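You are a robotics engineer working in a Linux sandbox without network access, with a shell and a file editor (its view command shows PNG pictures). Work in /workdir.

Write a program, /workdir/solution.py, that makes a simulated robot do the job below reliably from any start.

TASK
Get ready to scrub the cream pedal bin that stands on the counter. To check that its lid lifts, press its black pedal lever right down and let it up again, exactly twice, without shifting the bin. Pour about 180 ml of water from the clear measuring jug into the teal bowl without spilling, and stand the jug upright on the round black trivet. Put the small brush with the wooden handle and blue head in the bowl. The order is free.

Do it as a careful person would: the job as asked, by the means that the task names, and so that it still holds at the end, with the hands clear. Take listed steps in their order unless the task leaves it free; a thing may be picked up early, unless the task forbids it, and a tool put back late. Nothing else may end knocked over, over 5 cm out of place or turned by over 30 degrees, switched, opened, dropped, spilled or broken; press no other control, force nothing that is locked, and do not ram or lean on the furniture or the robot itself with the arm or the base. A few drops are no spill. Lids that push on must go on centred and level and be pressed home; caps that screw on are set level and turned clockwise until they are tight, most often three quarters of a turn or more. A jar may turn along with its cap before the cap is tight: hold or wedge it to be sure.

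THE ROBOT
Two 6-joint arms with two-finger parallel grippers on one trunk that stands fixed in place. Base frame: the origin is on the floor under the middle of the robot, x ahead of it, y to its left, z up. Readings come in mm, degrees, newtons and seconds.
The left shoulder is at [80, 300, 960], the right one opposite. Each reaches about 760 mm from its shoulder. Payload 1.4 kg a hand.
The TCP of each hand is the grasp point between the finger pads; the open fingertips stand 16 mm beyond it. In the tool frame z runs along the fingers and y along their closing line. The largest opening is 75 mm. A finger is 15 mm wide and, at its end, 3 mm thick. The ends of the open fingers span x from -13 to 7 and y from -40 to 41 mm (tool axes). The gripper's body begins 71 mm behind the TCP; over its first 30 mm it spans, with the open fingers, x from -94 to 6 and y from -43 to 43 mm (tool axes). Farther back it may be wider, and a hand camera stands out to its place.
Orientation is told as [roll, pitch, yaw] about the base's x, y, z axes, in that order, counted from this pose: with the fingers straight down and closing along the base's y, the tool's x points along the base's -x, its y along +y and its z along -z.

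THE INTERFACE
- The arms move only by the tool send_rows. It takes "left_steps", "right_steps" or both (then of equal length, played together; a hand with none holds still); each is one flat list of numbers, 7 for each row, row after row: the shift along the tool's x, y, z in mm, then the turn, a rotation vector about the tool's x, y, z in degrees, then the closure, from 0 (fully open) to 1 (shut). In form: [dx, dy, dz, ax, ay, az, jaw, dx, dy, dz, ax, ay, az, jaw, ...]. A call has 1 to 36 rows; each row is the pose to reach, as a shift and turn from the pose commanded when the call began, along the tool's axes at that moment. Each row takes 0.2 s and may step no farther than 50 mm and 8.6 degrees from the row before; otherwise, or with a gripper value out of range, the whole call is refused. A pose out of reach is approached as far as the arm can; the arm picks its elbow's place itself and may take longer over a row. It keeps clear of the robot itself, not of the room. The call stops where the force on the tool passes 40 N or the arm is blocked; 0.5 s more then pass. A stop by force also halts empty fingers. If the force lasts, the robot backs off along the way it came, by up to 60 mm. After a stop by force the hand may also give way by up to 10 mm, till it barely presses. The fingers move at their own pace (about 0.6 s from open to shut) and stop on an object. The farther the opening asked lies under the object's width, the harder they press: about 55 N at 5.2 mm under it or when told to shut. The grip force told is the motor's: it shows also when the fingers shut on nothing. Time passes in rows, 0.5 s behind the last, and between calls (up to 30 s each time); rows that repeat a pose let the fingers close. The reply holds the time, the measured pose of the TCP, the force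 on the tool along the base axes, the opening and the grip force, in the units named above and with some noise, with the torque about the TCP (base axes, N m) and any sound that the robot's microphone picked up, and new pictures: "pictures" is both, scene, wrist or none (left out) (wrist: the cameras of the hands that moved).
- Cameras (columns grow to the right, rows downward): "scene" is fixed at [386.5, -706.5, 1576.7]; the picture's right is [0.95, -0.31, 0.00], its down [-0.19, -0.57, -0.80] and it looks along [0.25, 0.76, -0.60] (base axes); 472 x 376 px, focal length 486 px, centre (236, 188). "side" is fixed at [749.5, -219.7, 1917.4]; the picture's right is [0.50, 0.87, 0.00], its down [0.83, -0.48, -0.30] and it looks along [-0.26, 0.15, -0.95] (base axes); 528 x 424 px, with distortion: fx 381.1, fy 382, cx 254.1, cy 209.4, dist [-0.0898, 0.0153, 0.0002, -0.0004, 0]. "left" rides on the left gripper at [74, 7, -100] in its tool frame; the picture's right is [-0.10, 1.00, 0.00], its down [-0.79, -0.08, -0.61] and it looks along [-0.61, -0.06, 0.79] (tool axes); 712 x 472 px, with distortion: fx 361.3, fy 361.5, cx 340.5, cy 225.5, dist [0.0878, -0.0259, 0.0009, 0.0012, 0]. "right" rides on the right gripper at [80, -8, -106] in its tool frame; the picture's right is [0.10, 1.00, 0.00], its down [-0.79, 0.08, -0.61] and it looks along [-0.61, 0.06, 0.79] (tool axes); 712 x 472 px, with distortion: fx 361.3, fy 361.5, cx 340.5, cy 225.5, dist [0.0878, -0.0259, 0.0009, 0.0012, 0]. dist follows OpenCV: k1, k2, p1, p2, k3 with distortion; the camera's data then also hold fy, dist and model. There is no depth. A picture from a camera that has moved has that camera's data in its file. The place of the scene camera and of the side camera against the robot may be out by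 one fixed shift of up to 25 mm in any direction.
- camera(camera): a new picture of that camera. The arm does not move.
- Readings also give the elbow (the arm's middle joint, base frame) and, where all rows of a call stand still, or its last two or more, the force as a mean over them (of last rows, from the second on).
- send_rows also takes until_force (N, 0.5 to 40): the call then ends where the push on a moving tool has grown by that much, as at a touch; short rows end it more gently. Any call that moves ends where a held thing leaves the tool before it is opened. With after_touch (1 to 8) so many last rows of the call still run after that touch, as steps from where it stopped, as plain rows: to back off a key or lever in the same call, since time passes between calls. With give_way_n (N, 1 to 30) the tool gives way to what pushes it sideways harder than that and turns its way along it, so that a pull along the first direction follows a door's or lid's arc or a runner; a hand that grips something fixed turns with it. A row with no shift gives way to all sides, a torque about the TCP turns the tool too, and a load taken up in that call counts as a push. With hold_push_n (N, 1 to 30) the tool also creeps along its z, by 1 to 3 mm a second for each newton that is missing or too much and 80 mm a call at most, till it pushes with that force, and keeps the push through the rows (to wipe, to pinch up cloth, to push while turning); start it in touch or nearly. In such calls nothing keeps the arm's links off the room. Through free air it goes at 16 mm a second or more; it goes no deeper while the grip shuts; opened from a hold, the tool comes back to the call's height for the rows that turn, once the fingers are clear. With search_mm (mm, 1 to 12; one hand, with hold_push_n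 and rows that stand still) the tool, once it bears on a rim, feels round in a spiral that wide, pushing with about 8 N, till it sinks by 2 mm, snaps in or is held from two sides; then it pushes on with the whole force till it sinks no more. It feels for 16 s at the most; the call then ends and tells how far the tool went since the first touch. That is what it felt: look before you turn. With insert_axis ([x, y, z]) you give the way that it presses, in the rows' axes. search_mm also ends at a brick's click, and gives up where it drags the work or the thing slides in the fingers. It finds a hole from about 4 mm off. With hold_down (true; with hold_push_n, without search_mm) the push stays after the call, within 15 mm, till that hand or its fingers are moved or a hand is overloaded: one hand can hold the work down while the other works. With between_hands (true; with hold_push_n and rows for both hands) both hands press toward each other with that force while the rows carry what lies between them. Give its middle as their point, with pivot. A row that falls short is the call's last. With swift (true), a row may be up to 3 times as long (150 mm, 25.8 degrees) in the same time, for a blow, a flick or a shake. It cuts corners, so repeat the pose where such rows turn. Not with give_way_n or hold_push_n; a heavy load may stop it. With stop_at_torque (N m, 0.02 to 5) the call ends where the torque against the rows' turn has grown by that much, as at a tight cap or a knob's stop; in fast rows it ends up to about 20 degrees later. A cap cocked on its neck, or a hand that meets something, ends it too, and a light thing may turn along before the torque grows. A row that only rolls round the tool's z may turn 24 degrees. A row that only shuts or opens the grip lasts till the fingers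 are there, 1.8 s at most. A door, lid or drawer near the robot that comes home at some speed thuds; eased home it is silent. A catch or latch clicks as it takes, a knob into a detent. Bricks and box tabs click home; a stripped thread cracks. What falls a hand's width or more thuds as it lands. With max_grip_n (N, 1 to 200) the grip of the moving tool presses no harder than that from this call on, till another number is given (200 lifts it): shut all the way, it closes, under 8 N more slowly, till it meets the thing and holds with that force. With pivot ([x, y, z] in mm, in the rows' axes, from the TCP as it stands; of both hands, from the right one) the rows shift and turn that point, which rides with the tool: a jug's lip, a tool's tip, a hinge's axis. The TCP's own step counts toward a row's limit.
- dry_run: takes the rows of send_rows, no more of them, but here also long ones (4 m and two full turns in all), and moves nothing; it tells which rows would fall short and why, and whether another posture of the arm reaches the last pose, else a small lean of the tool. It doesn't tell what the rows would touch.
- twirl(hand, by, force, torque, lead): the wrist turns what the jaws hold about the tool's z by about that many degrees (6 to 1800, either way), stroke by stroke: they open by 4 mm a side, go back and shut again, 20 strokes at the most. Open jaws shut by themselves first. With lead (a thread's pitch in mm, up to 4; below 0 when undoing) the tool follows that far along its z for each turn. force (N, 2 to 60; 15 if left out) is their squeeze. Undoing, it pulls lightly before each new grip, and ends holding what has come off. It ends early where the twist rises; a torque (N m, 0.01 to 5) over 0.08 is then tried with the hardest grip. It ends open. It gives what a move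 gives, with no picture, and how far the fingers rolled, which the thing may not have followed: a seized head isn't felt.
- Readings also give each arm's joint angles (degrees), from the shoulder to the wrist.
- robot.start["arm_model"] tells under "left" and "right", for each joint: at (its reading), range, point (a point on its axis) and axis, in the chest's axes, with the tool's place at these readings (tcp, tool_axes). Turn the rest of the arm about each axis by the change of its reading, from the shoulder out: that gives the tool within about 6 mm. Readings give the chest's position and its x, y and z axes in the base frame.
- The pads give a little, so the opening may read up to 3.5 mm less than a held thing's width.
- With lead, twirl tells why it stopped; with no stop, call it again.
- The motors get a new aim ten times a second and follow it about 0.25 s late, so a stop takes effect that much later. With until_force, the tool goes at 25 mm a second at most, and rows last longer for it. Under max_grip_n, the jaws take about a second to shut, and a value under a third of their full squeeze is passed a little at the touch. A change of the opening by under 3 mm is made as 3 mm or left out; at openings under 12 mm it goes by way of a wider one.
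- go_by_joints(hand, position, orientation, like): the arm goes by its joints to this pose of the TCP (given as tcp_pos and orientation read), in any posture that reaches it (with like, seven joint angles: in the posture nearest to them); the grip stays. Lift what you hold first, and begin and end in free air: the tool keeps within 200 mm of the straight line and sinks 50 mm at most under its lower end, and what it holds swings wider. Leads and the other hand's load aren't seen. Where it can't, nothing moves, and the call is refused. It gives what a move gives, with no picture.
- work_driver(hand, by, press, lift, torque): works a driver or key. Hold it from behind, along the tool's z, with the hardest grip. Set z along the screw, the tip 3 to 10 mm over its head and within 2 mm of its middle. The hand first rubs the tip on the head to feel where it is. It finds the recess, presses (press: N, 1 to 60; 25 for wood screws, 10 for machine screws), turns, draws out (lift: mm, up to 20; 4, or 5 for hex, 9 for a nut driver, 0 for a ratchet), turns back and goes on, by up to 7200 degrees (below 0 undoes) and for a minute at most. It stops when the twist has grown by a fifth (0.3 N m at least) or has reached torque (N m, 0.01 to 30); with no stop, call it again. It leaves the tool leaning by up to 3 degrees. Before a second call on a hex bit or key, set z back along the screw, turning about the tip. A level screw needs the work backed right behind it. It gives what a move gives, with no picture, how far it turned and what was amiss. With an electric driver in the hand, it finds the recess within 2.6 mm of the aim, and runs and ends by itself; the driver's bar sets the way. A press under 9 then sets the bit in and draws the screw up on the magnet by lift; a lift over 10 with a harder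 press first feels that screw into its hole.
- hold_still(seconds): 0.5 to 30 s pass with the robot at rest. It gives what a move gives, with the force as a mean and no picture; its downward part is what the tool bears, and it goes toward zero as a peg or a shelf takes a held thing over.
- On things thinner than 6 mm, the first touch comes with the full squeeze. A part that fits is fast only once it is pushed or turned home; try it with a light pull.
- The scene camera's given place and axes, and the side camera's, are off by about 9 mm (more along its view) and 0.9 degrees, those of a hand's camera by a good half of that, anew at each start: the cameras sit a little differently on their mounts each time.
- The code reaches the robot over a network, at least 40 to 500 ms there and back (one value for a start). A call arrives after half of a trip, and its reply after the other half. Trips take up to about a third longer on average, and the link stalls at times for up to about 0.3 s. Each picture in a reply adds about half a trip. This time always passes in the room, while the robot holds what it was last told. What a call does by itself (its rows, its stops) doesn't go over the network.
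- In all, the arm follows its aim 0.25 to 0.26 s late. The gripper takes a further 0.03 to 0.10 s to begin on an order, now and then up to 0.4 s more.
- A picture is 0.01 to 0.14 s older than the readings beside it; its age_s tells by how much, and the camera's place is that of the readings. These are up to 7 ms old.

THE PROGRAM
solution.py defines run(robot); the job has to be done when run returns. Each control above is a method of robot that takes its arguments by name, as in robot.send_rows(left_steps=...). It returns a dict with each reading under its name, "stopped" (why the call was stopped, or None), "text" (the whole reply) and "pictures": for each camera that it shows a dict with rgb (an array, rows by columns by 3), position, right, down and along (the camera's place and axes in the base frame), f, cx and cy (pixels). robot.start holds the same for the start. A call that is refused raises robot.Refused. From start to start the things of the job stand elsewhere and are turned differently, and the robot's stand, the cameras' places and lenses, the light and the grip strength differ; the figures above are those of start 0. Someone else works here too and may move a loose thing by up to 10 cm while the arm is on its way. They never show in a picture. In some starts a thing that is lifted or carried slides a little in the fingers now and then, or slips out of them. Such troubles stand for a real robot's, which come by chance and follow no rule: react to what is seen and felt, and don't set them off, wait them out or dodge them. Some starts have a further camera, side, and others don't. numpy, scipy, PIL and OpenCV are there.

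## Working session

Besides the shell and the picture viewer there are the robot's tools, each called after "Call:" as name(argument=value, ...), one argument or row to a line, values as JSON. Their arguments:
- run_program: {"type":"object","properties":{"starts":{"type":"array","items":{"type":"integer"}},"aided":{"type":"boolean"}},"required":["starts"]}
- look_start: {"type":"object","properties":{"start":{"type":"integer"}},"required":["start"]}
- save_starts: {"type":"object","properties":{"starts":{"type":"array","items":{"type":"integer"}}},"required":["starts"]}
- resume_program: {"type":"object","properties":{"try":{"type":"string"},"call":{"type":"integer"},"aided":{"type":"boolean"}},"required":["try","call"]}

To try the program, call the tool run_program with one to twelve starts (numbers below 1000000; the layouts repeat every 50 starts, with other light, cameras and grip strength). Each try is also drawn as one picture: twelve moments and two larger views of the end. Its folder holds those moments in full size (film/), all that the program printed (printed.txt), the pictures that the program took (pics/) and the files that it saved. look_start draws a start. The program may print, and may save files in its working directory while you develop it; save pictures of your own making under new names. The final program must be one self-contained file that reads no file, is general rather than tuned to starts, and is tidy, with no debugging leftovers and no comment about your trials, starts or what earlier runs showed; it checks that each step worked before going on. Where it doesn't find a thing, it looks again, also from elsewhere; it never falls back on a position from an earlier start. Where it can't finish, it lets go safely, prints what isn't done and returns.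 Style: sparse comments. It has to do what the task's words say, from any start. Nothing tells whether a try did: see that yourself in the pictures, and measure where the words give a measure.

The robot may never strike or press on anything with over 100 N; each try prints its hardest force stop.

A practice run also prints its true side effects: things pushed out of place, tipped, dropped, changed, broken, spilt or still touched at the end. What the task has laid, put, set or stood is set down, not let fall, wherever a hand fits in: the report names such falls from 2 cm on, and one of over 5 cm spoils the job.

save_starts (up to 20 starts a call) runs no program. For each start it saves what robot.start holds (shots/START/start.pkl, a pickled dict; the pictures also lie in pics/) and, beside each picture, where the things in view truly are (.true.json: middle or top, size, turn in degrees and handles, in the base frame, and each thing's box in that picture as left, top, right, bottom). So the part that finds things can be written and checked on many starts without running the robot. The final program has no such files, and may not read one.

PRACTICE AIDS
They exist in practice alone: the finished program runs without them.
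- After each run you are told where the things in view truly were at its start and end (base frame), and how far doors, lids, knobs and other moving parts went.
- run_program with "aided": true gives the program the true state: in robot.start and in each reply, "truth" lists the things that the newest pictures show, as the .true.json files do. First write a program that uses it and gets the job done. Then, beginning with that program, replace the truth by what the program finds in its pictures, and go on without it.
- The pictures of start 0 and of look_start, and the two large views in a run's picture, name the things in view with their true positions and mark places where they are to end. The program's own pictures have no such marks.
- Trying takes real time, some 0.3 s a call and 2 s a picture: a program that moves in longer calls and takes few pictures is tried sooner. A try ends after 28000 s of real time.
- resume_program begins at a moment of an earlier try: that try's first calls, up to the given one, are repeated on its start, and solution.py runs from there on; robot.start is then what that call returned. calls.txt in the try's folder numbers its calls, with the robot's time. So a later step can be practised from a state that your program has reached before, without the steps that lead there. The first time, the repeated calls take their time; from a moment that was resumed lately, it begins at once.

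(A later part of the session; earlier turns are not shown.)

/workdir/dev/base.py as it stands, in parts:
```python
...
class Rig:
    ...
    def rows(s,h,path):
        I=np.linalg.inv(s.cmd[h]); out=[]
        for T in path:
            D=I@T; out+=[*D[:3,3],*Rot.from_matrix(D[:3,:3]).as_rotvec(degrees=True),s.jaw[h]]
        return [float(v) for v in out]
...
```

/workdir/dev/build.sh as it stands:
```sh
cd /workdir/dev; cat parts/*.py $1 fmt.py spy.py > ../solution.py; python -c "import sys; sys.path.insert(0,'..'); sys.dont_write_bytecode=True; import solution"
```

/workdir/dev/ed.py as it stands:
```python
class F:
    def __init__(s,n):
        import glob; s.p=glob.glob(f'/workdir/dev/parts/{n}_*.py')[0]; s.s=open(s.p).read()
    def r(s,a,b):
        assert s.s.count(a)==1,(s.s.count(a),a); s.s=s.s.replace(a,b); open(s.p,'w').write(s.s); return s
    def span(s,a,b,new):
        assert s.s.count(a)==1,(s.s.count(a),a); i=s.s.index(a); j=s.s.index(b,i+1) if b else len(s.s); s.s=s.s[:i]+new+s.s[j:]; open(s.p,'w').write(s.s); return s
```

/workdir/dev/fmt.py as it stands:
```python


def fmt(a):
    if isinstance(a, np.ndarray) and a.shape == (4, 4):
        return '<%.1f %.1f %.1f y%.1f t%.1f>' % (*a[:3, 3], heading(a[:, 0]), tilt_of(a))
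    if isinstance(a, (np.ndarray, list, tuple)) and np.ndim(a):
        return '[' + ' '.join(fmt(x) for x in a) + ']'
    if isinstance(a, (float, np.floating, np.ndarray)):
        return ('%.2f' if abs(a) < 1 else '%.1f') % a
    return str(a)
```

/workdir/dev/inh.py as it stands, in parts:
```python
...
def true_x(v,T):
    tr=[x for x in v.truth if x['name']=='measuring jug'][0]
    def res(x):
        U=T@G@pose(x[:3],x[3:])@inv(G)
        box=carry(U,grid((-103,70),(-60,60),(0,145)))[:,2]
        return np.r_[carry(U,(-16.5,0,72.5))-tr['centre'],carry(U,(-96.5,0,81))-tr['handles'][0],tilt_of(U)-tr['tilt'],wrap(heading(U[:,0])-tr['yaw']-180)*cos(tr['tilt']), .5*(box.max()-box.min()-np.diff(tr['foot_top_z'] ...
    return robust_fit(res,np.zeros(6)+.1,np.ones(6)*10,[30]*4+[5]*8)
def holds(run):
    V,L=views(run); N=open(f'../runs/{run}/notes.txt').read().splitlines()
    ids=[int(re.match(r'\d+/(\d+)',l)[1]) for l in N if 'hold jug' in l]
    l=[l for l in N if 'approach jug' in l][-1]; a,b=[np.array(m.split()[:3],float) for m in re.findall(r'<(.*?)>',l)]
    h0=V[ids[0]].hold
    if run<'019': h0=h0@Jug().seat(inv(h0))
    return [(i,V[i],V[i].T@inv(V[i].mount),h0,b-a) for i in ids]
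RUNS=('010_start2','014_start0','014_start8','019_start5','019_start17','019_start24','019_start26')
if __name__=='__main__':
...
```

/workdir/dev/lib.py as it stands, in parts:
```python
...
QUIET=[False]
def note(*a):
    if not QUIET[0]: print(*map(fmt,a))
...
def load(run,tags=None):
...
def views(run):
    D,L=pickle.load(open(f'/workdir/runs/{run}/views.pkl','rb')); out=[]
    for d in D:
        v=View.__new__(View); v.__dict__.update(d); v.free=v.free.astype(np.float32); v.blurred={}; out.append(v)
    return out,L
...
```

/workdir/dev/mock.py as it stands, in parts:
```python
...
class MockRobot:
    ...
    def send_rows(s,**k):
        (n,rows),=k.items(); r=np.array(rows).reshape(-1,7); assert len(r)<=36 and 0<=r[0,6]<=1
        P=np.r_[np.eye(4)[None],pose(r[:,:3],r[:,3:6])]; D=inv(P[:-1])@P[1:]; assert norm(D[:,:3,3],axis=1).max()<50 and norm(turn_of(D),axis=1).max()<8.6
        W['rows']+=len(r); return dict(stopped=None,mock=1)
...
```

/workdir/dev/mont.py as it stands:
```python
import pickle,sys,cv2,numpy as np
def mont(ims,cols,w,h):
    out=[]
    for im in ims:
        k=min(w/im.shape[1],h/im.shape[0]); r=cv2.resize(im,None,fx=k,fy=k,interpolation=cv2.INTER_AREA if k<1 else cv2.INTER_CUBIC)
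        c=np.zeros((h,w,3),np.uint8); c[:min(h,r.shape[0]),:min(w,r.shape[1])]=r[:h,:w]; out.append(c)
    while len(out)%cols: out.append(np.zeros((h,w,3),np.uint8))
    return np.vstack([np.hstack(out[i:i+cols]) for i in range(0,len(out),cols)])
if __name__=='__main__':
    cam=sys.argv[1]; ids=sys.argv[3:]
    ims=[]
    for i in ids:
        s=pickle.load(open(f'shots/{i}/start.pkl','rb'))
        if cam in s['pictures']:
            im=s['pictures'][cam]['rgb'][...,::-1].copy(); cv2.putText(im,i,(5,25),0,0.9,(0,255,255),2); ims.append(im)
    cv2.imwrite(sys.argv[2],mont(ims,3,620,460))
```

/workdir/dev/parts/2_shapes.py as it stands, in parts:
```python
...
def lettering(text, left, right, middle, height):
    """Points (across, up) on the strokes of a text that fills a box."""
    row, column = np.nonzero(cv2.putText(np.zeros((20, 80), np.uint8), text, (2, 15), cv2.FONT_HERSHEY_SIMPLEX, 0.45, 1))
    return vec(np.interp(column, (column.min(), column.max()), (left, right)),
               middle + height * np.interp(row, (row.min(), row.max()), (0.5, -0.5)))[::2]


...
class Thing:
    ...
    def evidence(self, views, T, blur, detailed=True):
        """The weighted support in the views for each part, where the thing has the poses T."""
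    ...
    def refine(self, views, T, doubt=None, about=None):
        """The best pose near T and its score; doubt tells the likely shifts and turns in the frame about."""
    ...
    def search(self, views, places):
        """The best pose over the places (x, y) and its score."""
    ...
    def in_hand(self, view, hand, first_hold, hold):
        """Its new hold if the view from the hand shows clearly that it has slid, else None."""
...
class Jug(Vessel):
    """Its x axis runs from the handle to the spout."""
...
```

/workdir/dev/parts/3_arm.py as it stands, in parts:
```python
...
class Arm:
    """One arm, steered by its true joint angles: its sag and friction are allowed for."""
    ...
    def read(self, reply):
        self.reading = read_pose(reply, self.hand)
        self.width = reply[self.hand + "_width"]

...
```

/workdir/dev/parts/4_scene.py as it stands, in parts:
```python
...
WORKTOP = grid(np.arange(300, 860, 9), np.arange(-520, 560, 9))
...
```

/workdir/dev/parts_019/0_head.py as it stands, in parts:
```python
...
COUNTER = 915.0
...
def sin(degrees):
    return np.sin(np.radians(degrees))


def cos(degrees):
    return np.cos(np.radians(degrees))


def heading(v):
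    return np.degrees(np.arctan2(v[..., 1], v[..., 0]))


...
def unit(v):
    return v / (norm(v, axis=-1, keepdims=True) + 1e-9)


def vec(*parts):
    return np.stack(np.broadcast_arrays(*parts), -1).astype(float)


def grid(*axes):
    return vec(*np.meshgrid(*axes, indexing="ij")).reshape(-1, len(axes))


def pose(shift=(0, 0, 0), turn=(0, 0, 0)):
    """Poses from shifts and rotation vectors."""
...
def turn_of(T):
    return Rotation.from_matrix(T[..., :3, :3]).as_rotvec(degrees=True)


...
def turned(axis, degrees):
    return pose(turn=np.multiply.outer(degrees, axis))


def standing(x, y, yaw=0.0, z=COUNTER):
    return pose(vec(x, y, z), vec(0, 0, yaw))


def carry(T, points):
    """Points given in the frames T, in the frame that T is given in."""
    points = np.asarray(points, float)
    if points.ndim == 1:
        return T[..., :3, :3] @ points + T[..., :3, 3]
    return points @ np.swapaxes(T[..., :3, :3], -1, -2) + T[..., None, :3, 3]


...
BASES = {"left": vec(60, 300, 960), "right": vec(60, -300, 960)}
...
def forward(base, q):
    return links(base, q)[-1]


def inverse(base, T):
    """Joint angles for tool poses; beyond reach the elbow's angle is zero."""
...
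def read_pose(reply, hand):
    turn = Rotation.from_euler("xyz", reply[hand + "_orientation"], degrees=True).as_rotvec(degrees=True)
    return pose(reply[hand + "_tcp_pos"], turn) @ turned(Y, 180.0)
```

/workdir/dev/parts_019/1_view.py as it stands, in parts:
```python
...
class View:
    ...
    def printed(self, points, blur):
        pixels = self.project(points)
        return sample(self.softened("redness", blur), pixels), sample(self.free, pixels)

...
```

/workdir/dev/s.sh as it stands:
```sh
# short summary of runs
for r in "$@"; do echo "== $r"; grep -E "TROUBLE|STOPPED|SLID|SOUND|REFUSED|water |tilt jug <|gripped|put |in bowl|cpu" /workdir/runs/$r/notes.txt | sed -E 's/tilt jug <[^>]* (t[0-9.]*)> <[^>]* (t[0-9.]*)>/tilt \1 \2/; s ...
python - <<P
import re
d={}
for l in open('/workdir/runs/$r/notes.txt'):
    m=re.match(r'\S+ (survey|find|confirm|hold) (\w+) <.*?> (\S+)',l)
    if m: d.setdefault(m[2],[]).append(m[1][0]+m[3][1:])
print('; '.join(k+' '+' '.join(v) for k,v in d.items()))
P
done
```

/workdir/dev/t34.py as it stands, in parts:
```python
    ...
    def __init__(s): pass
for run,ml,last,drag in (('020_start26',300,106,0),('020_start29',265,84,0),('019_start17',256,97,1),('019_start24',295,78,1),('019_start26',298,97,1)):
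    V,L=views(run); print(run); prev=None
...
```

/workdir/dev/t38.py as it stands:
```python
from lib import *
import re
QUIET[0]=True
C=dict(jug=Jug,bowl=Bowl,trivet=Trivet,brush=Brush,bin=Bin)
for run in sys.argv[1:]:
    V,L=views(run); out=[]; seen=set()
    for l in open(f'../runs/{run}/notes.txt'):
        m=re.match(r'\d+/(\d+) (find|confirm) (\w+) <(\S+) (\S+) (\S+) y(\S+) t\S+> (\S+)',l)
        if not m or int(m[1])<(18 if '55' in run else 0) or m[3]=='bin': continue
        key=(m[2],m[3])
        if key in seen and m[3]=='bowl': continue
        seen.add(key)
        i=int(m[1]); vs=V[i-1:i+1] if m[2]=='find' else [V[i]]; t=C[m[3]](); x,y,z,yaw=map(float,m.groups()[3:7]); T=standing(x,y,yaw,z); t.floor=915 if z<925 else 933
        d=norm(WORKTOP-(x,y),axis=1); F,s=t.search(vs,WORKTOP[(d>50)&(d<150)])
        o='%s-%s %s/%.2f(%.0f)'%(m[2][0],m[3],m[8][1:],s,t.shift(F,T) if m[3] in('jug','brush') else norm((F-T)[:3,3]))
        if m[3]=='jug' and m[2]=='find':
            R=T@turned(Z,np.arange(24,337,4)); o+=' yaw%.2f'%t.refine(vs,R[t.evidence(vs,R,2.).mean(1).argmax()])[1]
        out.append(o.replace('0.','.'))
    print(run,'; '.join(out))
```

```bash
cd /workdir/dev; cat > t39.py <<'E'
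from lib import *
V,L=views('020_start55'); j=Jug(); S=Jug.SCALE; print(len(S))
def groups(vs,T):
    f,s=np.sum([v.printed(carry(T,j.prints[0]),.7) for v in vs],0); f=f/(s+.1*len(vs)); k=np.arange(len(S))
    return [f[(k<51)&(abs(S[:,1]-z)<5)].mean() for z in (36,51.7,66.5,80.8,94.5,107.7,120.5)],[f[(k>=51)&(abs(S[:,1]-z)<5)].mean() for z in (36,66.5,94.5,120.5)]
for vs,Ts in ((V[:10],[(735.5,-284.4,-2.8,914.2),(737,-285.5,-83.5,913.6)]),(V[10:14],[(736.2,-283,-44.6,913.3),(737,-285.5,-83.5,913.6)]),(V[12:16],[(738.2,-286.8,-177.4,913.1),(737,-285.5,-83.5,913.6)]),(V[24:26],[(737,-285.5,-83.5,913.6)])):
    for T in Ts:
        T,s=j.refine(vs,standing(*T)); note(T,s,j.evidence(vs,T,.7)[3:],*groups(vs,T))
V,L=views('020_start29')
for vs in (V[:10],V[16:18]):
    T,s=j.refine(vs,standing(744,-164,90)); note(T,s,j.evidence(vs,T,.7)[3:],*groups(vs,T))
E
python t39.py
```

```text
220
<735.7 -284.5 914.1 y-2.7 t0.0> 0.22 [-0.07 -0.01 0.39] [-0.25 0.45 0.44 0.31 0.12 0.05 0.04] [-0.12 0.43 0.15 0.18]
<738.6 -286.1 913.2 y-81.7 t0.0> 0.20 [0.15 0.03 0.02] [-0.65 0.36 0.02 0.11 0.28 0.25 -0.00] [-0.54 0.29 0.29 0.06]
<737.1 -283.8 912.9 y-44.5 t0.0> 0.26 [-0.01 -0.08 0.88] [0.20 0.57 0.27 0.32 -0.01 0.26 0.40] [0.59 0.22 0.28 0.39]
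<736.1 -280.8 913.8 y-66.0 t0.0> 0.18 [-0.01 -0.02 0.47] [-0.47 0.15 0.10 -0.16 0.01 -0.40 0.20] [0.35 0.29 0.13 0.28]
<738.6 -286.7 912.8 y-177.4 t0.0> 0.23 [-0.01 -0.02 0.61] [-0.21 -0.11 0.03 -0.06 0.25 -0.06 0.13] [0.16 0.37 0.25 0.45]
<737.1 -285.2 913.4 y-85.5 t0.0> 0.25 [0.10 -0.02 0.39] [-0.49 0.16 0.36 0.41 0.38 0.49 0.44] [-0.51 -0.02 0.38 0.48]
<736.9 -285.6 913.5 y-83.5 t0.0> 0.30 [0.12 0.01 0.61] [-0.46 0.43 0.03 0.43 0.61 0.23 0.22] [-0.53 0.25 0.55 0.59]
<741.4 -165.8 914.1 y90.1 t0.0> 0.43 [0.13 0.10 1.4] [0.38 0.32 0.31 0.58 0.48 0.44 0.44] [0.65 0.60 0.63 0.64]
<742.5 -165.1 914.2 y89.1 t0.0> 0.43 [0.20 -0.02 1.4] [0.51 0.62 0.65 0.60 0.64 0.65 0.42] [0.55 0.61 0.53 0.54]
```

```bash
cd /workdir/dev; cat > /tmp/e.py <<'E'
import sys; sys.path.insert(0,'/workdir/dev')
from ed import F
f=F(2)
f.span('    SCALE = np.vstack','    HEIGHTS, ML = vec(2','''    # The red scale above the water, and the bare wall beside it, as (heading, height).
    SCALE = np.vstack([grid(np.linspace(69.5, 86.2, 9), (66.5, 94.5, 120.5)),
                       grid(np.linspace(69.5, 78.5, 5), (51.7, 80.8, 107.7)),
                       lettering("500", 89.9, 102.3, 66.5, 5.5), lettering("750", 89.9, 102.3, 94.5, 5.5),
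                       lettering("1000", 91, 103.7, 120.5, 3.9), lettering("ml", 106.7, 111.7, 120.5, 3.9)])
    BARE = grid((55, 58, 61, 64, 116, 119, 122, 125), (65, 68, 93, 96, 119.5, 121.5))
    prints = [vec(*(48 + z / 12) * (cos(around), sin(around)), z) for around, z in (SCALE.T, BARE.T)]
''')
f.r('weights = vec(1, 1, 1, 1, 0.5, 2.5)','weights = vec(1.2, 1.2, 1.2, 1.4, 0.6, 2.6, -1.3)')
E
python /tmp/e.py; cat > t39.py <<'E'
from lib import *
for run in ('020_start55','019_start5','014_start8','020_start29','020_start102'):
    V,L=views(run); j=Jug(); note(run,*j.search(V[:10],WORKTOP))
V,L=views('020_start55')
for a,b in ((10,12),(10,14),(12,16)): note(*Jug().search(V[a:b],WORKTOP))
E
sed -i "s/or m\[3\]=='bin': continue/or m[3]!='jug': continue/; s/m\[8\]\[1:\],s,/'%.2f'%t.refine(vs,T)[1],s,/" t38.py
(python t39.py > /tmp/a.txt &  python t38.py 020_start55 019_start5 014_start8 020_start102 019_start17 > /tmp/b.txt; wait); cat /tmp/a.txt /tmp/b.txt
cat > t36.py <<'E'
from inh import *
j=Jug(); QUIET[0]=True
import lib
def nt(*a):
    if a[0]=='hold': O.append('%.2f/%.2f(%.0f,%.0f|'%(a[3],a[4],a[5][2],a[6][0]))
lib.note=nt
for run in RUNS[:3]+('019_start17','019_start26','020_start55','020_start26','020_start29','020_start102'):
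    O=[]
    for i,v,A,h0,g in holds(run)[:8]:
        r=j.in_hand(v,A,h0,h0); t=true_x(v,pose(g)@A@h0); O[-1]+='%.0f,%.0f)%s'%(t[2]+3,t[3],'' if r is None else '*')
    print(run,' '.join(O).replace('0.','.'))
E
python t36.py
```

```text
020_start55 <737.5 -285.6 913.5 y-82.1 t0.0> 0.27
019_start5 <736.9 -286.0 913.7 y-82.4 t0.0> 0.26
014_start8 <620.5 -189.4 914.6 y-91.4 t0.0> 0.35
020_start29 <742.0 -166.0 913.8 y90.1 t0.0> 0.41
020_start102 <628.1 -158.0 914.9 y88.7 t0.0> 0.41
<735.0 -282.9 914.4 y-45.3 t0.0> 0.25
<736.1 -284.0 913.7 y-34.8 t0.0> 0.23
<737.0 -285.3 913.5 y-85.5 t0.0> 0.33
020_start55 f-jug .35/.17(233) yaw.26; c-jug .33/.29(142); c-jug .37/.29(136); f-jug .36/.14(138) yaw.24
019_start5 f-jug .32/.18(190) yaw.25; c-jug .34/.28(145); c-jug .36/.30(159); f-jug .29/.17(184) yaw.19
014_start8 f-jug .40/.16(101) yaw.29; c-jug .35/.28(163); c-jug .34/.30(203); c-jug .35/.31(172); f-jug .39/.20(203) yaw.19
020_start102 f-jug .43/.20(273) yaw.26; c-jug .37/.38(264); c-jug .39/.21(154); f-jug .30/.19(195) yaw.20
019_start17 f-jug .40/.13(95) yaw.22; c-jug .34/.21(233); c-jug .33/.30(87); f-jug .40/.12(193) yaw.21
010_start2 .35/.35(1,-0|0,1) .33/.31(1,0|2,-1) .34/.34(1,-0|-2,0) .36/.36(1,-0|1,0) .36/.37(1,-0|1,-1) .35/.35(1,-0|1,-1) .34/.24(-5,-2|-6,0)* .34/.19(-5,0|-6,1)*
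014_start0 .30/.22(-0,1|2,1)* .31/.19(1,1|3,1)* .24/.23(0,-8|-1,1) .31/.31(-1,3|-2,2) .29/.14(-11,5|-7,4)* .26/.13(-10,5|-6,5)* .32/.16(-11,5|-5,4)*
014_start8 .39/.38(-1,2|1,-2) .33/.32(-1,2|-2,-1) .35/.34(-1,2|-2,-1) .37/.37(1,0|-1,-1) .36/.35(-2,2|-1,-1) .35/.34(-0,2|-1,-1) .35/.33(-0,2|-1,-1) .36/.35(-0,2|0,-1)
019_start17 .23/.18(-5,-9|-1,1) .27/.24(-3,-7|1,-1) .23/.16(-4,-9|0,1) .21/.15(-19,-9|-3,1) .21/.17(1,-11|0,-0) .20/.19(-4,-6|-2,0) .20/.19(-8,-4|-3,0)
019_start26 .27/.27(-1,1|-1,1) .24/.26(-3,-6|0,1) .31/.31(1,-1|-0,-1) .30/.29(-0,-1|-1,1)
020_start55 .39/.36(-2,3|-0,-1) .35/.32(-8,5|-7,0) .40/.35(-8,5|-4,1) .34/.23(-21,-3|-15,1)* .36/.22(-23,-1|-22,-1)*
020_start26 .31/.31(1,-0|-1,0) .30/.32(1,-1|-0,1) .30/.30(1,-1|-1,-0) .33/.27(-5,-4|-5,1) .33/.32(-6,-4|-6,-2)
020_start29 .29/.29(-1,1|-0,1) .33/.32(2,1|-1,0) .30/.30(-0,1|-1,4) .38/.30(-4,-1|-6,0) .40/.31(-5,-1|-6,-0)*
020_start102 .29/.29(-0,0|0,2) .31/.32(1,0|3,-1) .31/.32(0,1|-1,3) .31/.32(1,0|1,-0) .32/.32(-0,0|1,-0)
```

```bash
cd /workdir/dev; cat > /tmp/e.py <<'E'
import sys; sys.path.insert(0,'/workdir/dev')
from ed import F
f=F(2)
f.r('''        self.T, self.views, self.floor = None, [], COUNTER
''','''        self.T, self.views, self.floor = None, [], COUNTER
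        self.lost = False
''').r('if score < max(self.enough, fit','if score < max(0.25, fit')
f=F(4)
f.r('''        skip = [*skip] + [arm.held for arm in self.arms]
        return [(*top[:2], radius, top[2]) for thing in self.things if thing.T is not None and thing not in skip
''','''        """Cylinders that cover the things, with a wide berth for those that have moved."""
        skip = [*skip] + [arm.held for arm in self.arms]
        return [(*top[:2], radius + 80 * thing.lost, top[2])
                for thing in self.things if thing.T is not None and thing not in skip
''')
f.r('''            if score > thing.enough:
                moved = norm((T - around)[:3, 3]) > 15
''','''            thing.lost = score < thing.enough
            if not thing.lost:
                moved = norm((T - around)[:3, 3]) > 15
''')
f.r('''        if score > thing.enough:
            thing.T = T
        raise''','''        thing.lost = True
        raise''')
f=F(5)
f.r('thing.T, thing.floor = standing(*T[:2, 3], heading(T[:, 0])), COUNTER','thing.T, thing.floor, thing.lost = standing(*T[:2, 3], heading(T[:, 0])), COUNTER, True')
E
python /tmp/e.py; sh build.sh; python mock.py '(0,8,27)' '(0,10)' a
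```

```text
0 0  2s 904 shown 0.57 route 1 [] []
8 0  2s 1057 shown 0.5 route 16 [] []
27 0  2s 962 shown 0.64 route 24 [] []
0 10 trivet[ 19. -52.] 4s 1379 shown 0.57 route 7 [] []
8 10 trivet[19. 48.] 4s 1603 shown 0.5 route 16 [] []
27 10 trivet[ 29. -79.] 4s 1470 shown 0.64 route 55 [] []
```

Call:
run_program(
  starts=[26,58,77,103],
  aided=true,
)

```text
start 26: the simulator could not run this start; take another

start 58: the simulator could not run this start; take another

start 77: the simulator could not run this start; take another

start 103: the simulator could not run this start; take another
```

```bash
cd /workdir; df -h /workdir /tmp | cat; du -sh runs; ls runs | tail -6; ls -la solution.py; free -m; ps aux --sort=-%mem | head -5 | cut -c1-150; python -B -c "import solution; print('imports')"
```

```text
Filesystem      Size  Used Avail Use% Mounted on
/dev/vda        252G  3.5G   78G   5% /
/dev/vda        252G  3.5G   78G   5% /
1.9G	runs
020_start29
020_start55
021_start103
021_start26
021_start58
021_start77
-rw-r--r-- 1 agent agent 73826 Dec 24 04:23 solution.py
               total        used        free      shared  buff/cache   available
Mem:            3984         297        3763          13          94        3687
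Swap:              0           0           0
USER       PID %CPU %MEM    VSZ   RSS TTY      STAT START   TIME COMMAND
root         1  0.4  0.3  66708 14352 ?        S<Ll 01:12   0:56 /process_api --firecracker-init --addr 0.0.0.0:2024 --max-ws-buffer-size 32768 --bloc
agent     5447  0.0  0.1   7112  4204 ?        R    05:07   0:00 ps aux --sort=-%mem
agent     5449  0.0  0.0   7696  3332 ?        S    05:07   0:00 cut -c1-150
imports
```

```bash
cd /workdir; ls -la --time-style=full-iso runs/021_*| cut -c1-120; cat runs/021_start26/printed.txt | head
```

```text
runs/021_start103:
total 108
drwxr-xr-x  4 agent agent  4096 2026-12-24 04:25:12.356056720 +0000 .
drwxr-xr-x 40 agent agent  4096 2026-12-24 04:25:12.292056723 +0000 ..
drwxr-xr-x  2 agent agent 12288 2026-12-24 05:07:09.367302868 +0000 .link
-rw-r--r--  1 agent agent  7445 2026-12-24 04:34:26.492031835 +0000 notes.txt
drwxr-xr-x  2 agent agent  4096 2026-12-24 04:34:26.469079831 +0000 pics
-rw-r--r--  1 agent agent     0 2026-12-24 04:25:11.940056739 +0000 printed.txt
-rw-r--r--  1 agent agent 73826 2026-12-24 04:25:11.561949667 +0000 solution.py

runs/021_start26:
total 120
drwxr-xr-x  4 agent agent  4096 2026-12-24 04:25:12.592056710 +0000 .
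drwxr-xr-x 40 agent agent  4096 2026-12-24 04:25:12.292056723 +0000 ..
drwxr-xr-x  2 agent agent 12288 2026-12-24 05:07:09.359943685 +0000 .link
-rw-r--r--  1 agent agent 14813 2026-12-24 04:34:50.428030760 +0000 notes.txt
drwxr-xr-x  2 agent agent  4096 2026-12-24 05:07:09.355943685 +0000 pics
-rw-r--r--  1 agent agent   136 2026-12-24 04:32:21.533777604 +0000 printed.txt
-rw-r--r--  1 agent agent 73826 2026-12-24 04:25:11.870535320 +0000 solution.py

runs/021_start58:
total 108
drwxr-xr-x  4 agent agent  4096 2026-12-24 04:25:12.852056698 +0000 .
drwxr-xr-x 40 agent agent  4096 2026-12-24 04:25:12.292056723 +0000 ..
drwxr-xr-x  2 agent agent 12288 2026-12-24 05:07:09.355943685 +0000 .link
-rw-r--r--  1 agent agent  7605 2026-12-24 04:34:22.560032011 +0000 notes.txt
drwxr-xr-x  2 agent agent  4096 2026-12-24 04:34:22.541642366 +0000 pics
-rw-r--r--  1 agent agent     0 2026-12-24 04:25:12.476056715 +0000 printed.txt
-rw-r--r--  1 agent agent 73826 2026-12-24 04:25:12.171515681 +0000 solution.py

runs/021_start77:
total 108
drwxr-xr-x  4 agent agent  4096 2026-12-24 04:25:13.108056687 +0000 .
drwxr-xr-x 40 agent agent  4096 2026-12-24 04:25:12.292056723 +0000 ..
drwxr-xr-x  2 agent agent 12288 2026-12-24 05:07:09.355943685 +0000 .link
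-rw-r--r--  1 agent agent  7353 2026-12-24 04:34:32.188031579 +0000 notes.txt
drwxr-xr-x  2 agent agent  4096 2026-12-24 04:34:32.169167097 +0000 pics
-rw-r--r--  1 agent agent     0 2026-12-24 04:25:12.634769311 +0000 printed.txt
-rw-r--r--  1 agent agent 73826 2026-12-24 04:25:12.301827902 +0000 solution.py
Not done: pouring 180 ml into the bowl (stopped in row 9 (right hand): the arm was blocked; the commanded pose is now the measured one)
```

```bash
cd /workdir; sh dev/s.sh 021_start58 021_start77 021_start103; grep -E "STOPPED|hold jug|gripped jug|tilt" runs/021_start26/notes.txt | cut -c1-70
```

```text
== 021_start58
42/13 STOPPED stopped in row 17 (left hand): the arm was blocked (hand on something outside); the commanded pose is now the measur
43/13 TROUBLE stopped in row 17 (left hand): the arm was blocked (hand on something outside); the commanded pose is now the measur
58/17 STOPPED stopped in row 17 (left hand): the arm was blocked (hand on something outside); the commanded pose is now the measur
59/17 TROUBLE stopped in row 17 (left hand): the arm was blocked (hand on something outside); the commanded pose is now the measur
80/25 water jug 279.5 39.6 0.28 0.16 10.7 
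95/27 gripped jug 9.9 <-94.6 -7.3 85.5 y-86.4 t111.3> TRUE<617 -186 916 y-91 t0>
121/33 tilt t70.9 t71.1 152.3 127.2 TRUE<433 74 1062 y147 t71>
124/34 tilt t73.1 t73.4 179.8 99.7 TRUE<435 72 1067 y148 t73>
bin s.35 f.36 c.36 c.40 f.34 c.36 c.39 f.33 c.36 c.40; bowl s.38 f.33 c.37 c.31 c.27; trivet s.43; brush s.38; jug s.32 f.38 c.28 c.39 h.35 h.31 h.33
== 021_start77
40/13 STOPPED stopped in row 17 (left hand): the arm was blocked (hand on something outside); the commanded pose is now the measur
41/13 TROUBLE stopped in row 17 (left hand): the arm was blocked (hand on something outside); the commanded pose is now the measur
55/17 STOPPED stopped in row 17 (left hand): the arm was blocked (hand on something outside); the commanded pose is now the measur
56/17 TROUBLE stopped in row 17 (left hand): the arm was blocked (hand on something outside); the commanded pose is now the measur
77/25 water jug 236.0 34.1 0.28 0.16 13.1 
90/27 gripped jug 9.7 <-97.0 7.8 83.0 y87.6 t111.7> TRUE<580 -196 916 y90 t1>
122/33 tilt t75.3 t74.9 158.9 77.1 TRUE<543 -105 1070 y-58 t76>
125/34 tilt t77.6 t77.2 180.2 55.8 TRUE<542 -104 1077 y-64 t78>
bin s.38 f.39 c.36 c.40 f.39 c.38 c.41 f.38 c.37 c.41; bowl s.38 f.39 c.39 c.36 c.37; trivet s.44; brush s.36; jug s.43 f.39 c.38 c.39 h.23 h.29 h.30
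== 021_start103
42/13 STOPPED stopped in row 17 (left hand): the arm was blocked (hand on something outside); the commanded pose is now the measur
43/13 TROUBLE stopped in row 17 (left hand): the arm was blocked (hand on something outside); the commanded pose is now the measur
60/17 STOPPED stopped in row 17 (left hand): the arm was blocked (hand on something outside); the commanded pose is now the measur
61/17 TROUBLE stopped in row 17 (left hand): the arm was blocked (hand on something outside); the commanded pose is now the measur
84/25 water jug 275.4 39.1 0.33 0.16 13.1 
99/27 gripped jug 9.8 <-95.1 8.1 83.9 y87.1 t111.8> TRUE<741 -173 916 y95 t0>
122/32 SLID 
128/33 tilt t71.8 t71.5 159.1 116.3 TRUE<661 -79 1072 y-72 t72>
131/34 tilt t73.4 t73.2 178.9 96.6 TRUE<660 -78 1073 y-72 t74>
bin s.36 f.37 c.38 c.38 f.32 c.34 c.38 f.31 c.34 c.37; bowl s.38 f.35 c.40 c.41 c.41; trivet s.39; brush s.37; jug s.42 f.45 c.38 c.35 h.30 h.29 h.27
38/13 STOPPED stopped in row 17 (left hand): the arm was blocked (hand
58/17 STOPPED stopped in row 17 (left hand): the arm was blocked (hand
97/27 gripped jug 9.7 <-95.3 8.5 80.0 y88.6 t112.0> TRUE<731 -47 916 y
98/27 STOPPED stopped in row 22 (right hand): the arm was blocked; the
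108/30 STOPPED stopped in row 13 (right hand): the arm was blocked; th
118/33 STOPPED stopped in row 9 (right hand): the arm was blocked; the
128/36 STOPPED stopped in row 9 (right hand): the arm was blocked; the
138/39 STOPPED stopped in row 9 (right hand): the arm was blocked; the
148/42 STOPPED stopped in row 9 (right hand): the arm was blocked; the
153/43 hold jug <535.0 -167.8 966.0 y110.8 t3.2> 0.28 0.28 [-0.42 0.13
179/54 hold jug <572.2 -67.9 963.7 y90.7 t6.3> 0.27 0.23 [-0.47 -5.6 -
```

```bash
cd /workdir/dev; cat > e9.py <<'E'


def run(robot):
    arm = Arm(robot, "right"); p0 = arm.reading[:3, 3]; total = 0
    up = (arm.reading @ turned(Y, -9))[:3, :3].T @ unit(vec(0.25, 0.1, 1))
    for d in (-8, 2, 2, 2, 2, 2, 2, 2, 2, 2, 2):
        r = robot.send_rows(right_steps=[*(d * up), 0, 0, 0, 1] * 6); total += d
        note(total, np.array(r["right_tcp_pos"]) - p0)
        if r["stopped"]:
            break
E
sh build.sh e9.py
```

```text
(no output)
```

Call:
resume_program(
  try="020_start26",
  call=86,
  aided=true,
)

```text
start 26: the program crashed; ended at 200 s after 0 calls; force stops 0; side effects: water jug is still touched; picture: runs/022_start26/film.png
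truly, at the start (base frame, mm): pedal middle [570.0, 350.0, 954.0], turned to -0.0 degrees (shut 0.0, open 6.0); measuring jug middle [730.0, -65.0, 987.0], turned -90.0 degrees; teal bowl middle [630.0, 130.0, 949.0], turned -90.0 degrees; trivet top [544.0, -167.0, 933.0], turned -90.0 degrees; pastry brush middle [550.0, 52.0, 921.0], turned 0.0 degrees; trivet middle [544.0, -167.0, 924.0], turned -90.0 degrees; mushroom gills middle [563.0, -434.0, 940.0], turned -90.0 degrees; mushroom gills middle [571.0, -424.0, 940.0], turned -90.0 degrees; mushroom gills middle [562.0, -456.0, 940.0], turned -90.0 degrees; mushroom gills middle [590.0, -421.0, 940.0], turned -90.0 degrees; mushroom gills middle [566.0, -472.0, 940.0], turned -90.0 degrees; portobello mushroom middle [590.0, -450.0, 933.0], turned -90.0 degrees; mushroom gills middle [609.0, -424.0, 940.0], turned -90.0 degrees; mushroom stem middle [590.0, -450.0, 951.0], turned -90.0 degrees; mushroom gills middle [578.0, -478.0, 940.0], turned -90.0 degrees; mushroom gills middle [617.0, -434.0, 940.0], turned -90.0 degrees
truly, at the end (base frame, mm): pedal middle [570.0, 350.0, 954.0], turned to -0.0 degrees (shut 0.0, open 6.0); measuring jug middle [681.0, -57.0, 1016.0], turned -71.0 degrees; teal bowl middle [630.0, 130.0, 949.0], turned -90.0 degrees; trivet top [544.0, -167.0, 933.0], turned -90.0 degrees; pastry brush middle [550.0, 52.0, 921.0], turned 0.0 degrees; trivet middle [544.0, -167.0, 924.0], turned -90.0 degrees; bamboo cutting board middle [975.0, -70.0, 924.0], turned -90.0 degrees; mushroom gills middle [609.0, -424.0, 940.0], turned -90.0 degrees; mushroom gills middle [590.0, -421.0, 940.0], turned -90.0 degrees; mushroom gills middle [617.0, -434.0, 940.0], turned -90.0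 degrees; mushroom gills middle [571.0, -424.0, 940.0], turned -90.0 degrees; mushroom gills middle [618.0, -456.0, 940.0], turned -90.0 degrees; mushroom stem middle [590.0, -450.0, 951.0], turned -90.0 degrees; mushroom gills middle [563.0, -434.0, 940.0], turned -90.0 degrees; portobello mushroom middle [590.0, -450.0, 933.0], turned -90.0 degrees; pedal bin middle [720.0, 350.0, 1087.0], turned -90.0 degrees
truly, parts that move: pedal turns from 0 (shut) to 6 (open) degrees: -0 at the start, -0 to 6.5 on the way, -0 at the end; pedal bin lid turns from 0 (shut) to 94 (open) degrees: -0 at the start, -0 to -0 on the way, -0 at the end; top kitchen unit drawer slides from 0 (shut) to 635 (open) mm: 0 at the start, 0 to 0 on the way, 0 at the end
Traceback (most recent call last):
  File "solution.py", line 1604, in run
    try: _run(Spy(robot))
         ~~~~^^^^^^^^^^^^
  File "solution.py", line 1546, in run
    arm = Arm(robot, "right"); p0 = arm.reading[:3, 3]; total = 0
  File "solution.py", line 770, in __init__
    self.mount = self.given_mount = inv(self.reading) @ View(robot.start["pictures"][hand]).T
                                                             ~~~~~~~~~~~~~~~~~~~~~~~^^^^^^
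KeyError: 'right'

During handling of the above exception, another exception occurred:

Traceback (most recent call last):
  File "solution.py", line 1607, in run
    note('cpu', round(time.process_time() - t), 'time', LOG[-1][2].get('t'))
                                                        ~~~^^^^
IndexError: list index out of range
```

```bash
cd /workdir/dev; sed -i 's/arm = Arm(robot, "right"); p0 = arm.reading/R = read_pose(robot.start, "right"); p0 = R/; s/(arm.reading @/(R @/' e9.py; sh build.sh e9.py
```

```text
(no output)
```

Call:
resume_program(
  try="020_start26",
  call=86,
  aided=true,
)

```text
start 26: the program ran to its end; ended at 203 s after 1 calls; force stops 0; side effects: water jug is still touched; picture: runs/023_start26/film.png
truly, at the start (base frame, mm): pedal middle [570.0, 350.0, 954.0], turned to -0.0 degrees (shut 0.0, open 6.0); measuring jug middle [730.0, -65.0, 987.0], turned -90.0 degrees; teal bowl middle [630.0, 130.0, 949.0], turned -90.0 degrees; trivet top [544.0, -167.0, 933.0], turned -90.0 degrees; pastry brush middle [550.0, 52.0, 921.0], turned 0.0 degrees; trivet middle [544.0, -167.0, 924.0], turned -90.0 degrees; mushroom gills middle [563.0, -434.0, 940.0], turned -90.0 degrees; mushroom gills middle [571.0, -424.0, 940.0], turned -90.0 degrees; mushroom gills middle [562.0, -456.0, 940.0], turned -90.0 degrees; mushroom gills middle [590.0, -421.0, 940.0], turned -90.0 degrees; mushroom gills middle [566.0, -472.0, 940.0], turned -90.0 degrees; portobello mushroom middle [590.0, -450.0, 933.0], turned -90.0 degrees; mushroom gills middle [609.0, -424.0, 940.0], turned -90.0 degrees; mushroom stem middle [590.0, -450.0, 951.0], turned -90.0 degrees; mushroom gills middle [578.0, -478.0, 940.0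], turned -90.0 degrees; mushroom gills middle [617.0, -434.0, 940.0], turned -90.0 degrees
truly, at the end (base frame, mm): pedal middle [570.0, 350.0, 954.0], turned to -0.0 degrees (shut 0.0, open 6.0); measuring jug middle [673.0, -63.0, 990.0], turned -70.0 degrees; teal bowl middle [630.0, 130.0, 949.0], turned -90.0 degrees; trivet top [544.0, -167.0, 933.0], turned -90.0 degrees; pastry brush middle [550.0, 52.0, 921.0], turned 0.0 degrees; trivet middle [544.0, -167.0, 924.0], turned -90.0 degrees; mushroom gills middle [609.0, -424.0, 940.0], turned -90.0 degrees; mushroom gills middle [590.0, -421.0, 940.0], turned -90.0 degrees; bamboo cutting board middle [975.0, -70.0, 924.0], turned -90.0 degrees; mushroom gills middle [617.0, -434.0, 940.0], turned -90.0 degrees; mushroom gills middle [571.0, -424.0, 940.0], turned -90.0 degrees; mushroom gills middle [618.0, -456.0, 940.0], turned -90.0 degrees; mushroom gills middle [563.0, -434.0, 940.0], turned -90.0 degrees; mushroom stem middle [590.0, -450.0, 951.0], turned -90.0 degrees; portobello mushroom middle [590.0, -450.0, 933.0], turned -90.0 degrees; mushroom gills middle [614.0, -472.0, 940.0], turned -90.0 degrees
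truly, parts that move: pedal turns from 0 (shut) to 6 (open) degrees: -0 at the start, -0 to -0 on the way, -0 at the end
```

```bash
cd /workdir; cat runs/023_start26/notes.txt | cut -c1-100; sh dev/build.sh
```

```text
1/-1 STOPPED stopped in row 6 (right hand): the arm was blocked; the commanded pose is now the measu
1/-1 -8 [-6.6 -4.3 -29.4] 
1/-1 cpu 0 time 202.7 
```

```bash
cd /workdir/dev; cat > e9.py <<'E'


def run(robot):
    B = BASES["right"]; R = read_pose(robot.start, "right"); m0 = inverse(B, R); rnd = np.random.default_rng(1)
    S = [None]
    def sync(T):
        a = Rotation.from_matrix((T @ turned(Y, 180.0))[:3, :3]).as_euler("xyz", degrees=True)
        r = robot.r.go_by_joints(hand="right", position=T[:3, 3].tolist(), orientation=a.tolist()); S[0] = T
        return r
    def send(P):
        st = inv(S[0]) @ P; rows = np.c_[st[:, :3, 3], turn_of(st), np.ones(len(P))]; S[0] = P[-1]
        return robot.r.send_rows(right_steps=rows.ravel().tolist())
    def err(r):
        T = read_pose(r, "right"); d = inv(T) @ S[0]
        return norm(d[:3, 3]), norm(turn_of(d)), (inverse(B, S[0]) - inverse(B, T))[1:]
    mid = vec(0, -2.1, -1.25, -5.3, 1, 2); stopped = True
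    for k in range(44):
        if stopped: sync(forward(B, m0 + mid))
        e = mid + vec(0, 1.5, 1.1, 1.1, .6, .6) * rnd.uniform(-1, 1, 6); n = (1, 2, 6, 6)[k % 4]
        r = send(forward(B, m0 + np.linspace(inverse(B, S[0]) - m0, e, 3)[1:])); stopped = r["stopped"]
        if stopped: note("A blocked"); continue
        r2 = send(np.array([S[0]] * n)); stopped = r2["stopped"]
        note(n, *err(r), "BLOCKED" if stopped else "moved %.1f" % norm(np.subtract(r2["right_tcp_pos"], r["right_tcp_pos"])))
    if stopped: sync(forward(B, m0 + mid))
    r = send(forward(B, m0 + np.linspace(inverse(B, S[0]) - m0, mid - vec(0, 1.5, 1, 1, 0, 0), 3)[1:]))
    r2 = robot.hold_still(seconds=3); note("hold_still", *err(r), r["stopped"], r2["stopped"])
E
sh build.sh e9.py
```

```text
(no output)
```

Call:
resume_program(
  try="020_start26",
  call=86,
)

```text
start 26: the program ran to its end; ended at 336 s after 99 calls; force stops 0; side effects: water jug is still touched; picture: runs/024_start26/film.png
truly, at the start (base frame, mm): pedal middle [570.0, 350.0, 954.0], turned to -0.0 degrees (shut 0.0, open 6.0); measuring jug middle [730.0, -65.0, 987.0], turned -90.0 degrees; teal bowl middle [630.0, 130.0, 949.0], turned -90.0 degrees; trivet top [544.0, -167.0, 933.0], turned -90.0 degrees; pastry brush middle [550.0, 52.0, 921.0], turned 0.0 degrees; trivet middle [544.0, -167.0, 924.0], turned -90.0 degrees; mushroom gills middle [563.0, -434.0, 940.0], turned -90.0 degrees; mushroom gills middle [571.0, -424.0, 940.0], turned -90.0 degrees; mushroom gills middle [562.0, -456.0, 940.0], turned -90.0 degrees; mushroom gills middle [590.0, -421.0, 940.0], turned -90.0 degrees; mushroom gills middle [566.0, -472.0, 940.0], turned -90.0 degrees; portobello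 mushroom middle [590.0, -450.0, 933.0], turned -90.0 degrees; mushroom gills middle [609.0, -424.0, 940.0], turned -90.0 degrees; mushroom stem middle [590.0, -450.0, 951.0], turned -90.0 degrees; mushroom gills middle [578.0, -478.0, 940.0], turned -90.0 degrees; mushroom gills middle [617.0, -434.0, 940.0], turned -90.0 degrees
truly, at the end (base frame, mm): pedal middle [570.0, 350.0, 954.0], turned to -0.0 degrees (shut 0.0, open 6.0); measuring jug middle [684.0, -62.0, 1019.0], turned -70.0 degrees; teal bowl middle [630.0, 130.0, 949.0], turned -90.0 degrees; trivet top [544.0, -167.0, 933.0], turned -90.0 degrees; pastry brush middle [550.0, 52.0, 921.0], turned 0.0 degrees; trivet middle [544.0, -167.0, 924.0], turned -90.0 degrees; bamboo cutting board middle [975.0, -70.0, 924.0], turned -90.0 degrees; mushroom gills middle [609.0, -424.0, 940.0], turned -90.0 degrees; mushroom gills middle [590.0, -421.0, 940.0], turned -90.0 degrees; mushroom gills middle [617.0, -434.0, 940.0], turned -90.0 degrees; mushroom gills middle [571.0, -424.0, 940.0], turned -90.0 degrees; mushroom gills middle [618.0, -456.0, 940.0], turned -90.0 degrees; mushroom stem middle [590.0, -450.0, 951.0], turned -90.0 degrees; mushroom gills middle [563.0, -434.0, 940.0], turned -90.0 degrees; portobello mushroom middle [590.0, -450.0, 933.0], turned -90.0 degrees; pedal bin middle [720.0, 350.0, 1087.0], turned -90.0 degrees
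truly, parts that move: pedal turns from 0 (shut) to 6 (open) degrees: -0 at the start, -0 to -0 on the way, -0 at the end
```

```bash
cd /workdir; cut -d' ' -f2- runs/024_start26/notes.txt | sort -k1,1 -k3,3n | cut -c1-100; sh dev/build.sh
```

```text
1 47.5 7.9 [-0.97 -2.1 -4.6 0.85 2.1] moved 0.1 
1 55.5 8.9 [-1.8 -1.8 -5.0 1.00 2.3] moved 0.3 
1 57.8 9.6 [-1.6 -1.9 -5.8 1.2 2.2] moved 0.2 
1 59.9 9.6 [-2.1 -1.7 -5.6 1.2 2.1] moved 0.4 
1 61.9 9.8 [-2.0 -2.1 -5.4 1.5 2.1] moved 0.2 
1 66.6 10.5 [-2.5 -1.8 -6.0 1.1 2.5] BLOCKED 
2 60.9 9.7 [-2.6 -1.1 -5.7 1.4 2.3] BLOCKED 
2 66.6 9.9 [-3.2 -1.1 -5.3 1.2 2.1] BLOCKED 
2 66.7 9.9 [-3.3 -1.1 -5.2 1.5 2.2] BLOCKED 
2 66.1 10.0 [-2.4 -2.2 -5.2 1.2 2.0] BLOCKED 
2 67.7 10.0 [-3.1 -1.4 -5.1 1.6 2.1] moved 0.6 
2 76.0 11.3 [-3.4 -1.7 -6.0 1.2 2.2] BLOCKED 
6 53.2 8.6 [-1.9 -1.4 -5.1 0.79 2.2] moved 0.1 
6 53.3 8.8 [-1.8 -1.4 -5.3 1.6 1.9] BLOCKED 
6 54.2 8.8 [-1.7 -1.8 -5.0 1.4 2.0] BLOCKED 
6 55.4 8.8 [-2.0 -1.7 -4.6 1.6 2.6] moved 0.4 
6 63.2 10.1 [-2.3 -1.7 -5.8 1.5 2.6] moved 0.4 
6 66.5 10.1 [-3.3 -0.97 -5.6 1.4 2.1] moved 0.4 
A blocked 
A blocked 
A blocked 
A blocked 
A blocked 
A blocked 
A blocked 
A blocked 
A blocked 
A blocked 
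A blocked 
A blocked 
A blocked 
A blocked 
A blocked 
A blocked 
A blocked 
A blocked 
A blocked 
A blocked 
A blocked 
A blocked 
A blocked 
A blocked 
A blocked 
A blocked 
cpu 0 time 336.2 
hold_still 75.3 11.0 [-3.2 -2.1 -5.5 1.3 2.3] None None 
```

```bash
cd /workdir/dev; python - <<'E'
s=open('e9.py').read(); s=s[:s.index('    def send')]
s+='''    def send(P, jaw=None, **kw):
        st = inv(S[0]) @ P; rows = np.c_[st[:, :3, 3], turn_of(st), np.ones(len(P)) if jaw is None else jaw]; S[0] = P[-1]
        return robot.r.send_rows(right_steps=rows.ravel().tolist(), **kw)
    def err(r):
        T = read_pose(r, "right"); d = inv(T) @ S[0]
        return np.r_[norm(d[:3, 3]), norm(turn_of(d)), inverse(B, S[0]) - inverse(B, T)]
    mid = vec(0, -2.1, -1.25, -5.3, 1, 2); D = []
    m0 = inverse(B, pose(15 * Z) @ R)
    for k in range(84):
        r0 = sync(forward(B, m0 + mid))
        e = mid + vec(0, 1.5, 1.1, 1.1, .6, .6) * rnd.uniform(-1, 1, 6); opt = k % 7
        kw = [{}, dict(swift=True), dict(until_force=40), dict(stop_at_torque=5), dict(give_way_n=30), dict(jaw=[.96, .96, .96, 1]), {}][opt]
        Q = m0 + np.array([(mid + e) / 2, e, e, e])
        if opt == 6: Q[2, 0] += 1.0
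        e0 = err(r0)
        try: r = send(forward(B, Q), **kw)
        except robot.Refused as x: note(opt, x); continue
        D.append((opt, e, e0, err(r), {k: v for k, v in r0.items() if k != 'pictures'}, {k: v for k, v in r.items() if k != 'pictures'}))
    pickle.dump(D, open('d.pkl', 'wb')); robot.hold_still(seconds=0.5)
'''
open('e9.py','w').write(s)
E
sh build.sh e9.py; cat > t40.py <<'E'
from lib import *
D=pickle.load(open('../runs/025_start26/d.pkl','rb'))
print('sync stopped',sum(bool(d[4]['stopped']) for d in D))
for o in range(7):
    print(o,''.join('B' if d[5]['stopped'] else '.' for d in D if d[0]==o),np.array([d[5]['t']-d[4]['t'] for d in D if d[0]==o]))
for o,e,e0,e1,r0,r in D:
    if o in(0,3): note('B' if r['stopped'] else '.',e[1:],e0[:2],e1[:2],np.array(r0['right_ft_force']),np.array(r['right_ft_force']))
E
```

```text
(no output)
```

Call:
resume_program(
  try="020_start26",
  call=86,
)

```text
start 26: the program ran to its end; ended at 453 s after 169 calls; force stops 0; side effects: water jug is still touched; picture: runs/025_start26/film.png
truly, at the start (base frame, mm): pedal middle [570.0, 350.0, 954.0], turned to -0.0 degrees (shut 0.0, open 6.0); measuring jug middle [730.0, -65.0, 987.0], turned -90.0 degrees; teal bowl middle [630.0, 130.0, 949.0], turned -90.0 degrees; trivet top [544.0, -167.0, 933.0], turned -90.0 degrees; pastry brush middle [550.0, 52.0, 921.0], turned 0.0 degrees; trivet middle [544.0, -167.0, 924.0], turned -90.0 degrees; mushroom gills middle [563.0, -434.0, 940.0], turned -90.0 degrees; mushroom gills middle [571.0, -424.0, 940.0], turned -90.0 degrees; mushroom gills middle [562.0, -456.0, 940.0], turned -90.0 degrees; mushroom gills middle [590.0, -421.0, 940.0], turned -90.0 degrees; mushroom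 gills middle [566.0, -472.0, 940.0], turned -90.0 degrees; portobello mushroom middle [590.0, -450.0, 933.0], turned -90.0 degrees; mushroom gills middle [609.0, -424.0, 940.0], turned -90.0 degrees; mushroom stem middle [590.0, -450.0, 951.0], turned -90.0 degrees; mushroom gills middle [578.0, -478.0, 940.0], turned -90.0 degrees; mushroom gills middle [617.0, -434.0, 940.0], turned -90.0 degrees
truly, at the end (base frame, mm): pedal middle [570.0, 350.0, 954.0], turned to -0.0 degrees (shut 0.0, open 6.0); measuring jug middle [683.0, -55.0, 1006.0], turned -70.0 degrees; teal bowl middle [630.0, 130.0, 949.0], turned -90.0 degrees; trivet top [544.0, -167.0, 933.0], turned -90.0 degrees; pastry brush middle [550.0, 52.0, 921.0], turned 0.0 degrees; trivet middle [544.0, -167.0, 924.0], turned -90.0 degrees; bamboo cutting board middle [975.0, -70.0, 924.0], turned -90.0 degrees; mushroom gills middle [609.0, -424.0, 940.0], turned -90.0 degrees; mushroom gills middle [590.0, -421.0, 940.0], turned -90.0 degrees; mushroom gills middle [617.0, -434.0, 940.0], turned -90.0 degrees; mushroom gills middle [571.0, -424.0, 940.0], turned -90.0 degrees; mushroom gills middle [618.0, -456.0, 940.0], turned -90.0 degrees; mushroom stem middle [590.0, -450.0, 951.0], turned -90.0 degrees; mushroom gills middle [563.0, -434.0, 940.0], turned -90.0 degrees; portobello mushroom middle [590.0, -450.0, 933.0], turned -90.0 degrees; pedal bin middle [720.0, 350.0, 1087.0], turned -90.0 degrees
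truly, parts that move: pedal turns from 0 (shut) to 6 (open) degrees: -0 at the start, -0 to -0 on the way, -0 at the end
```

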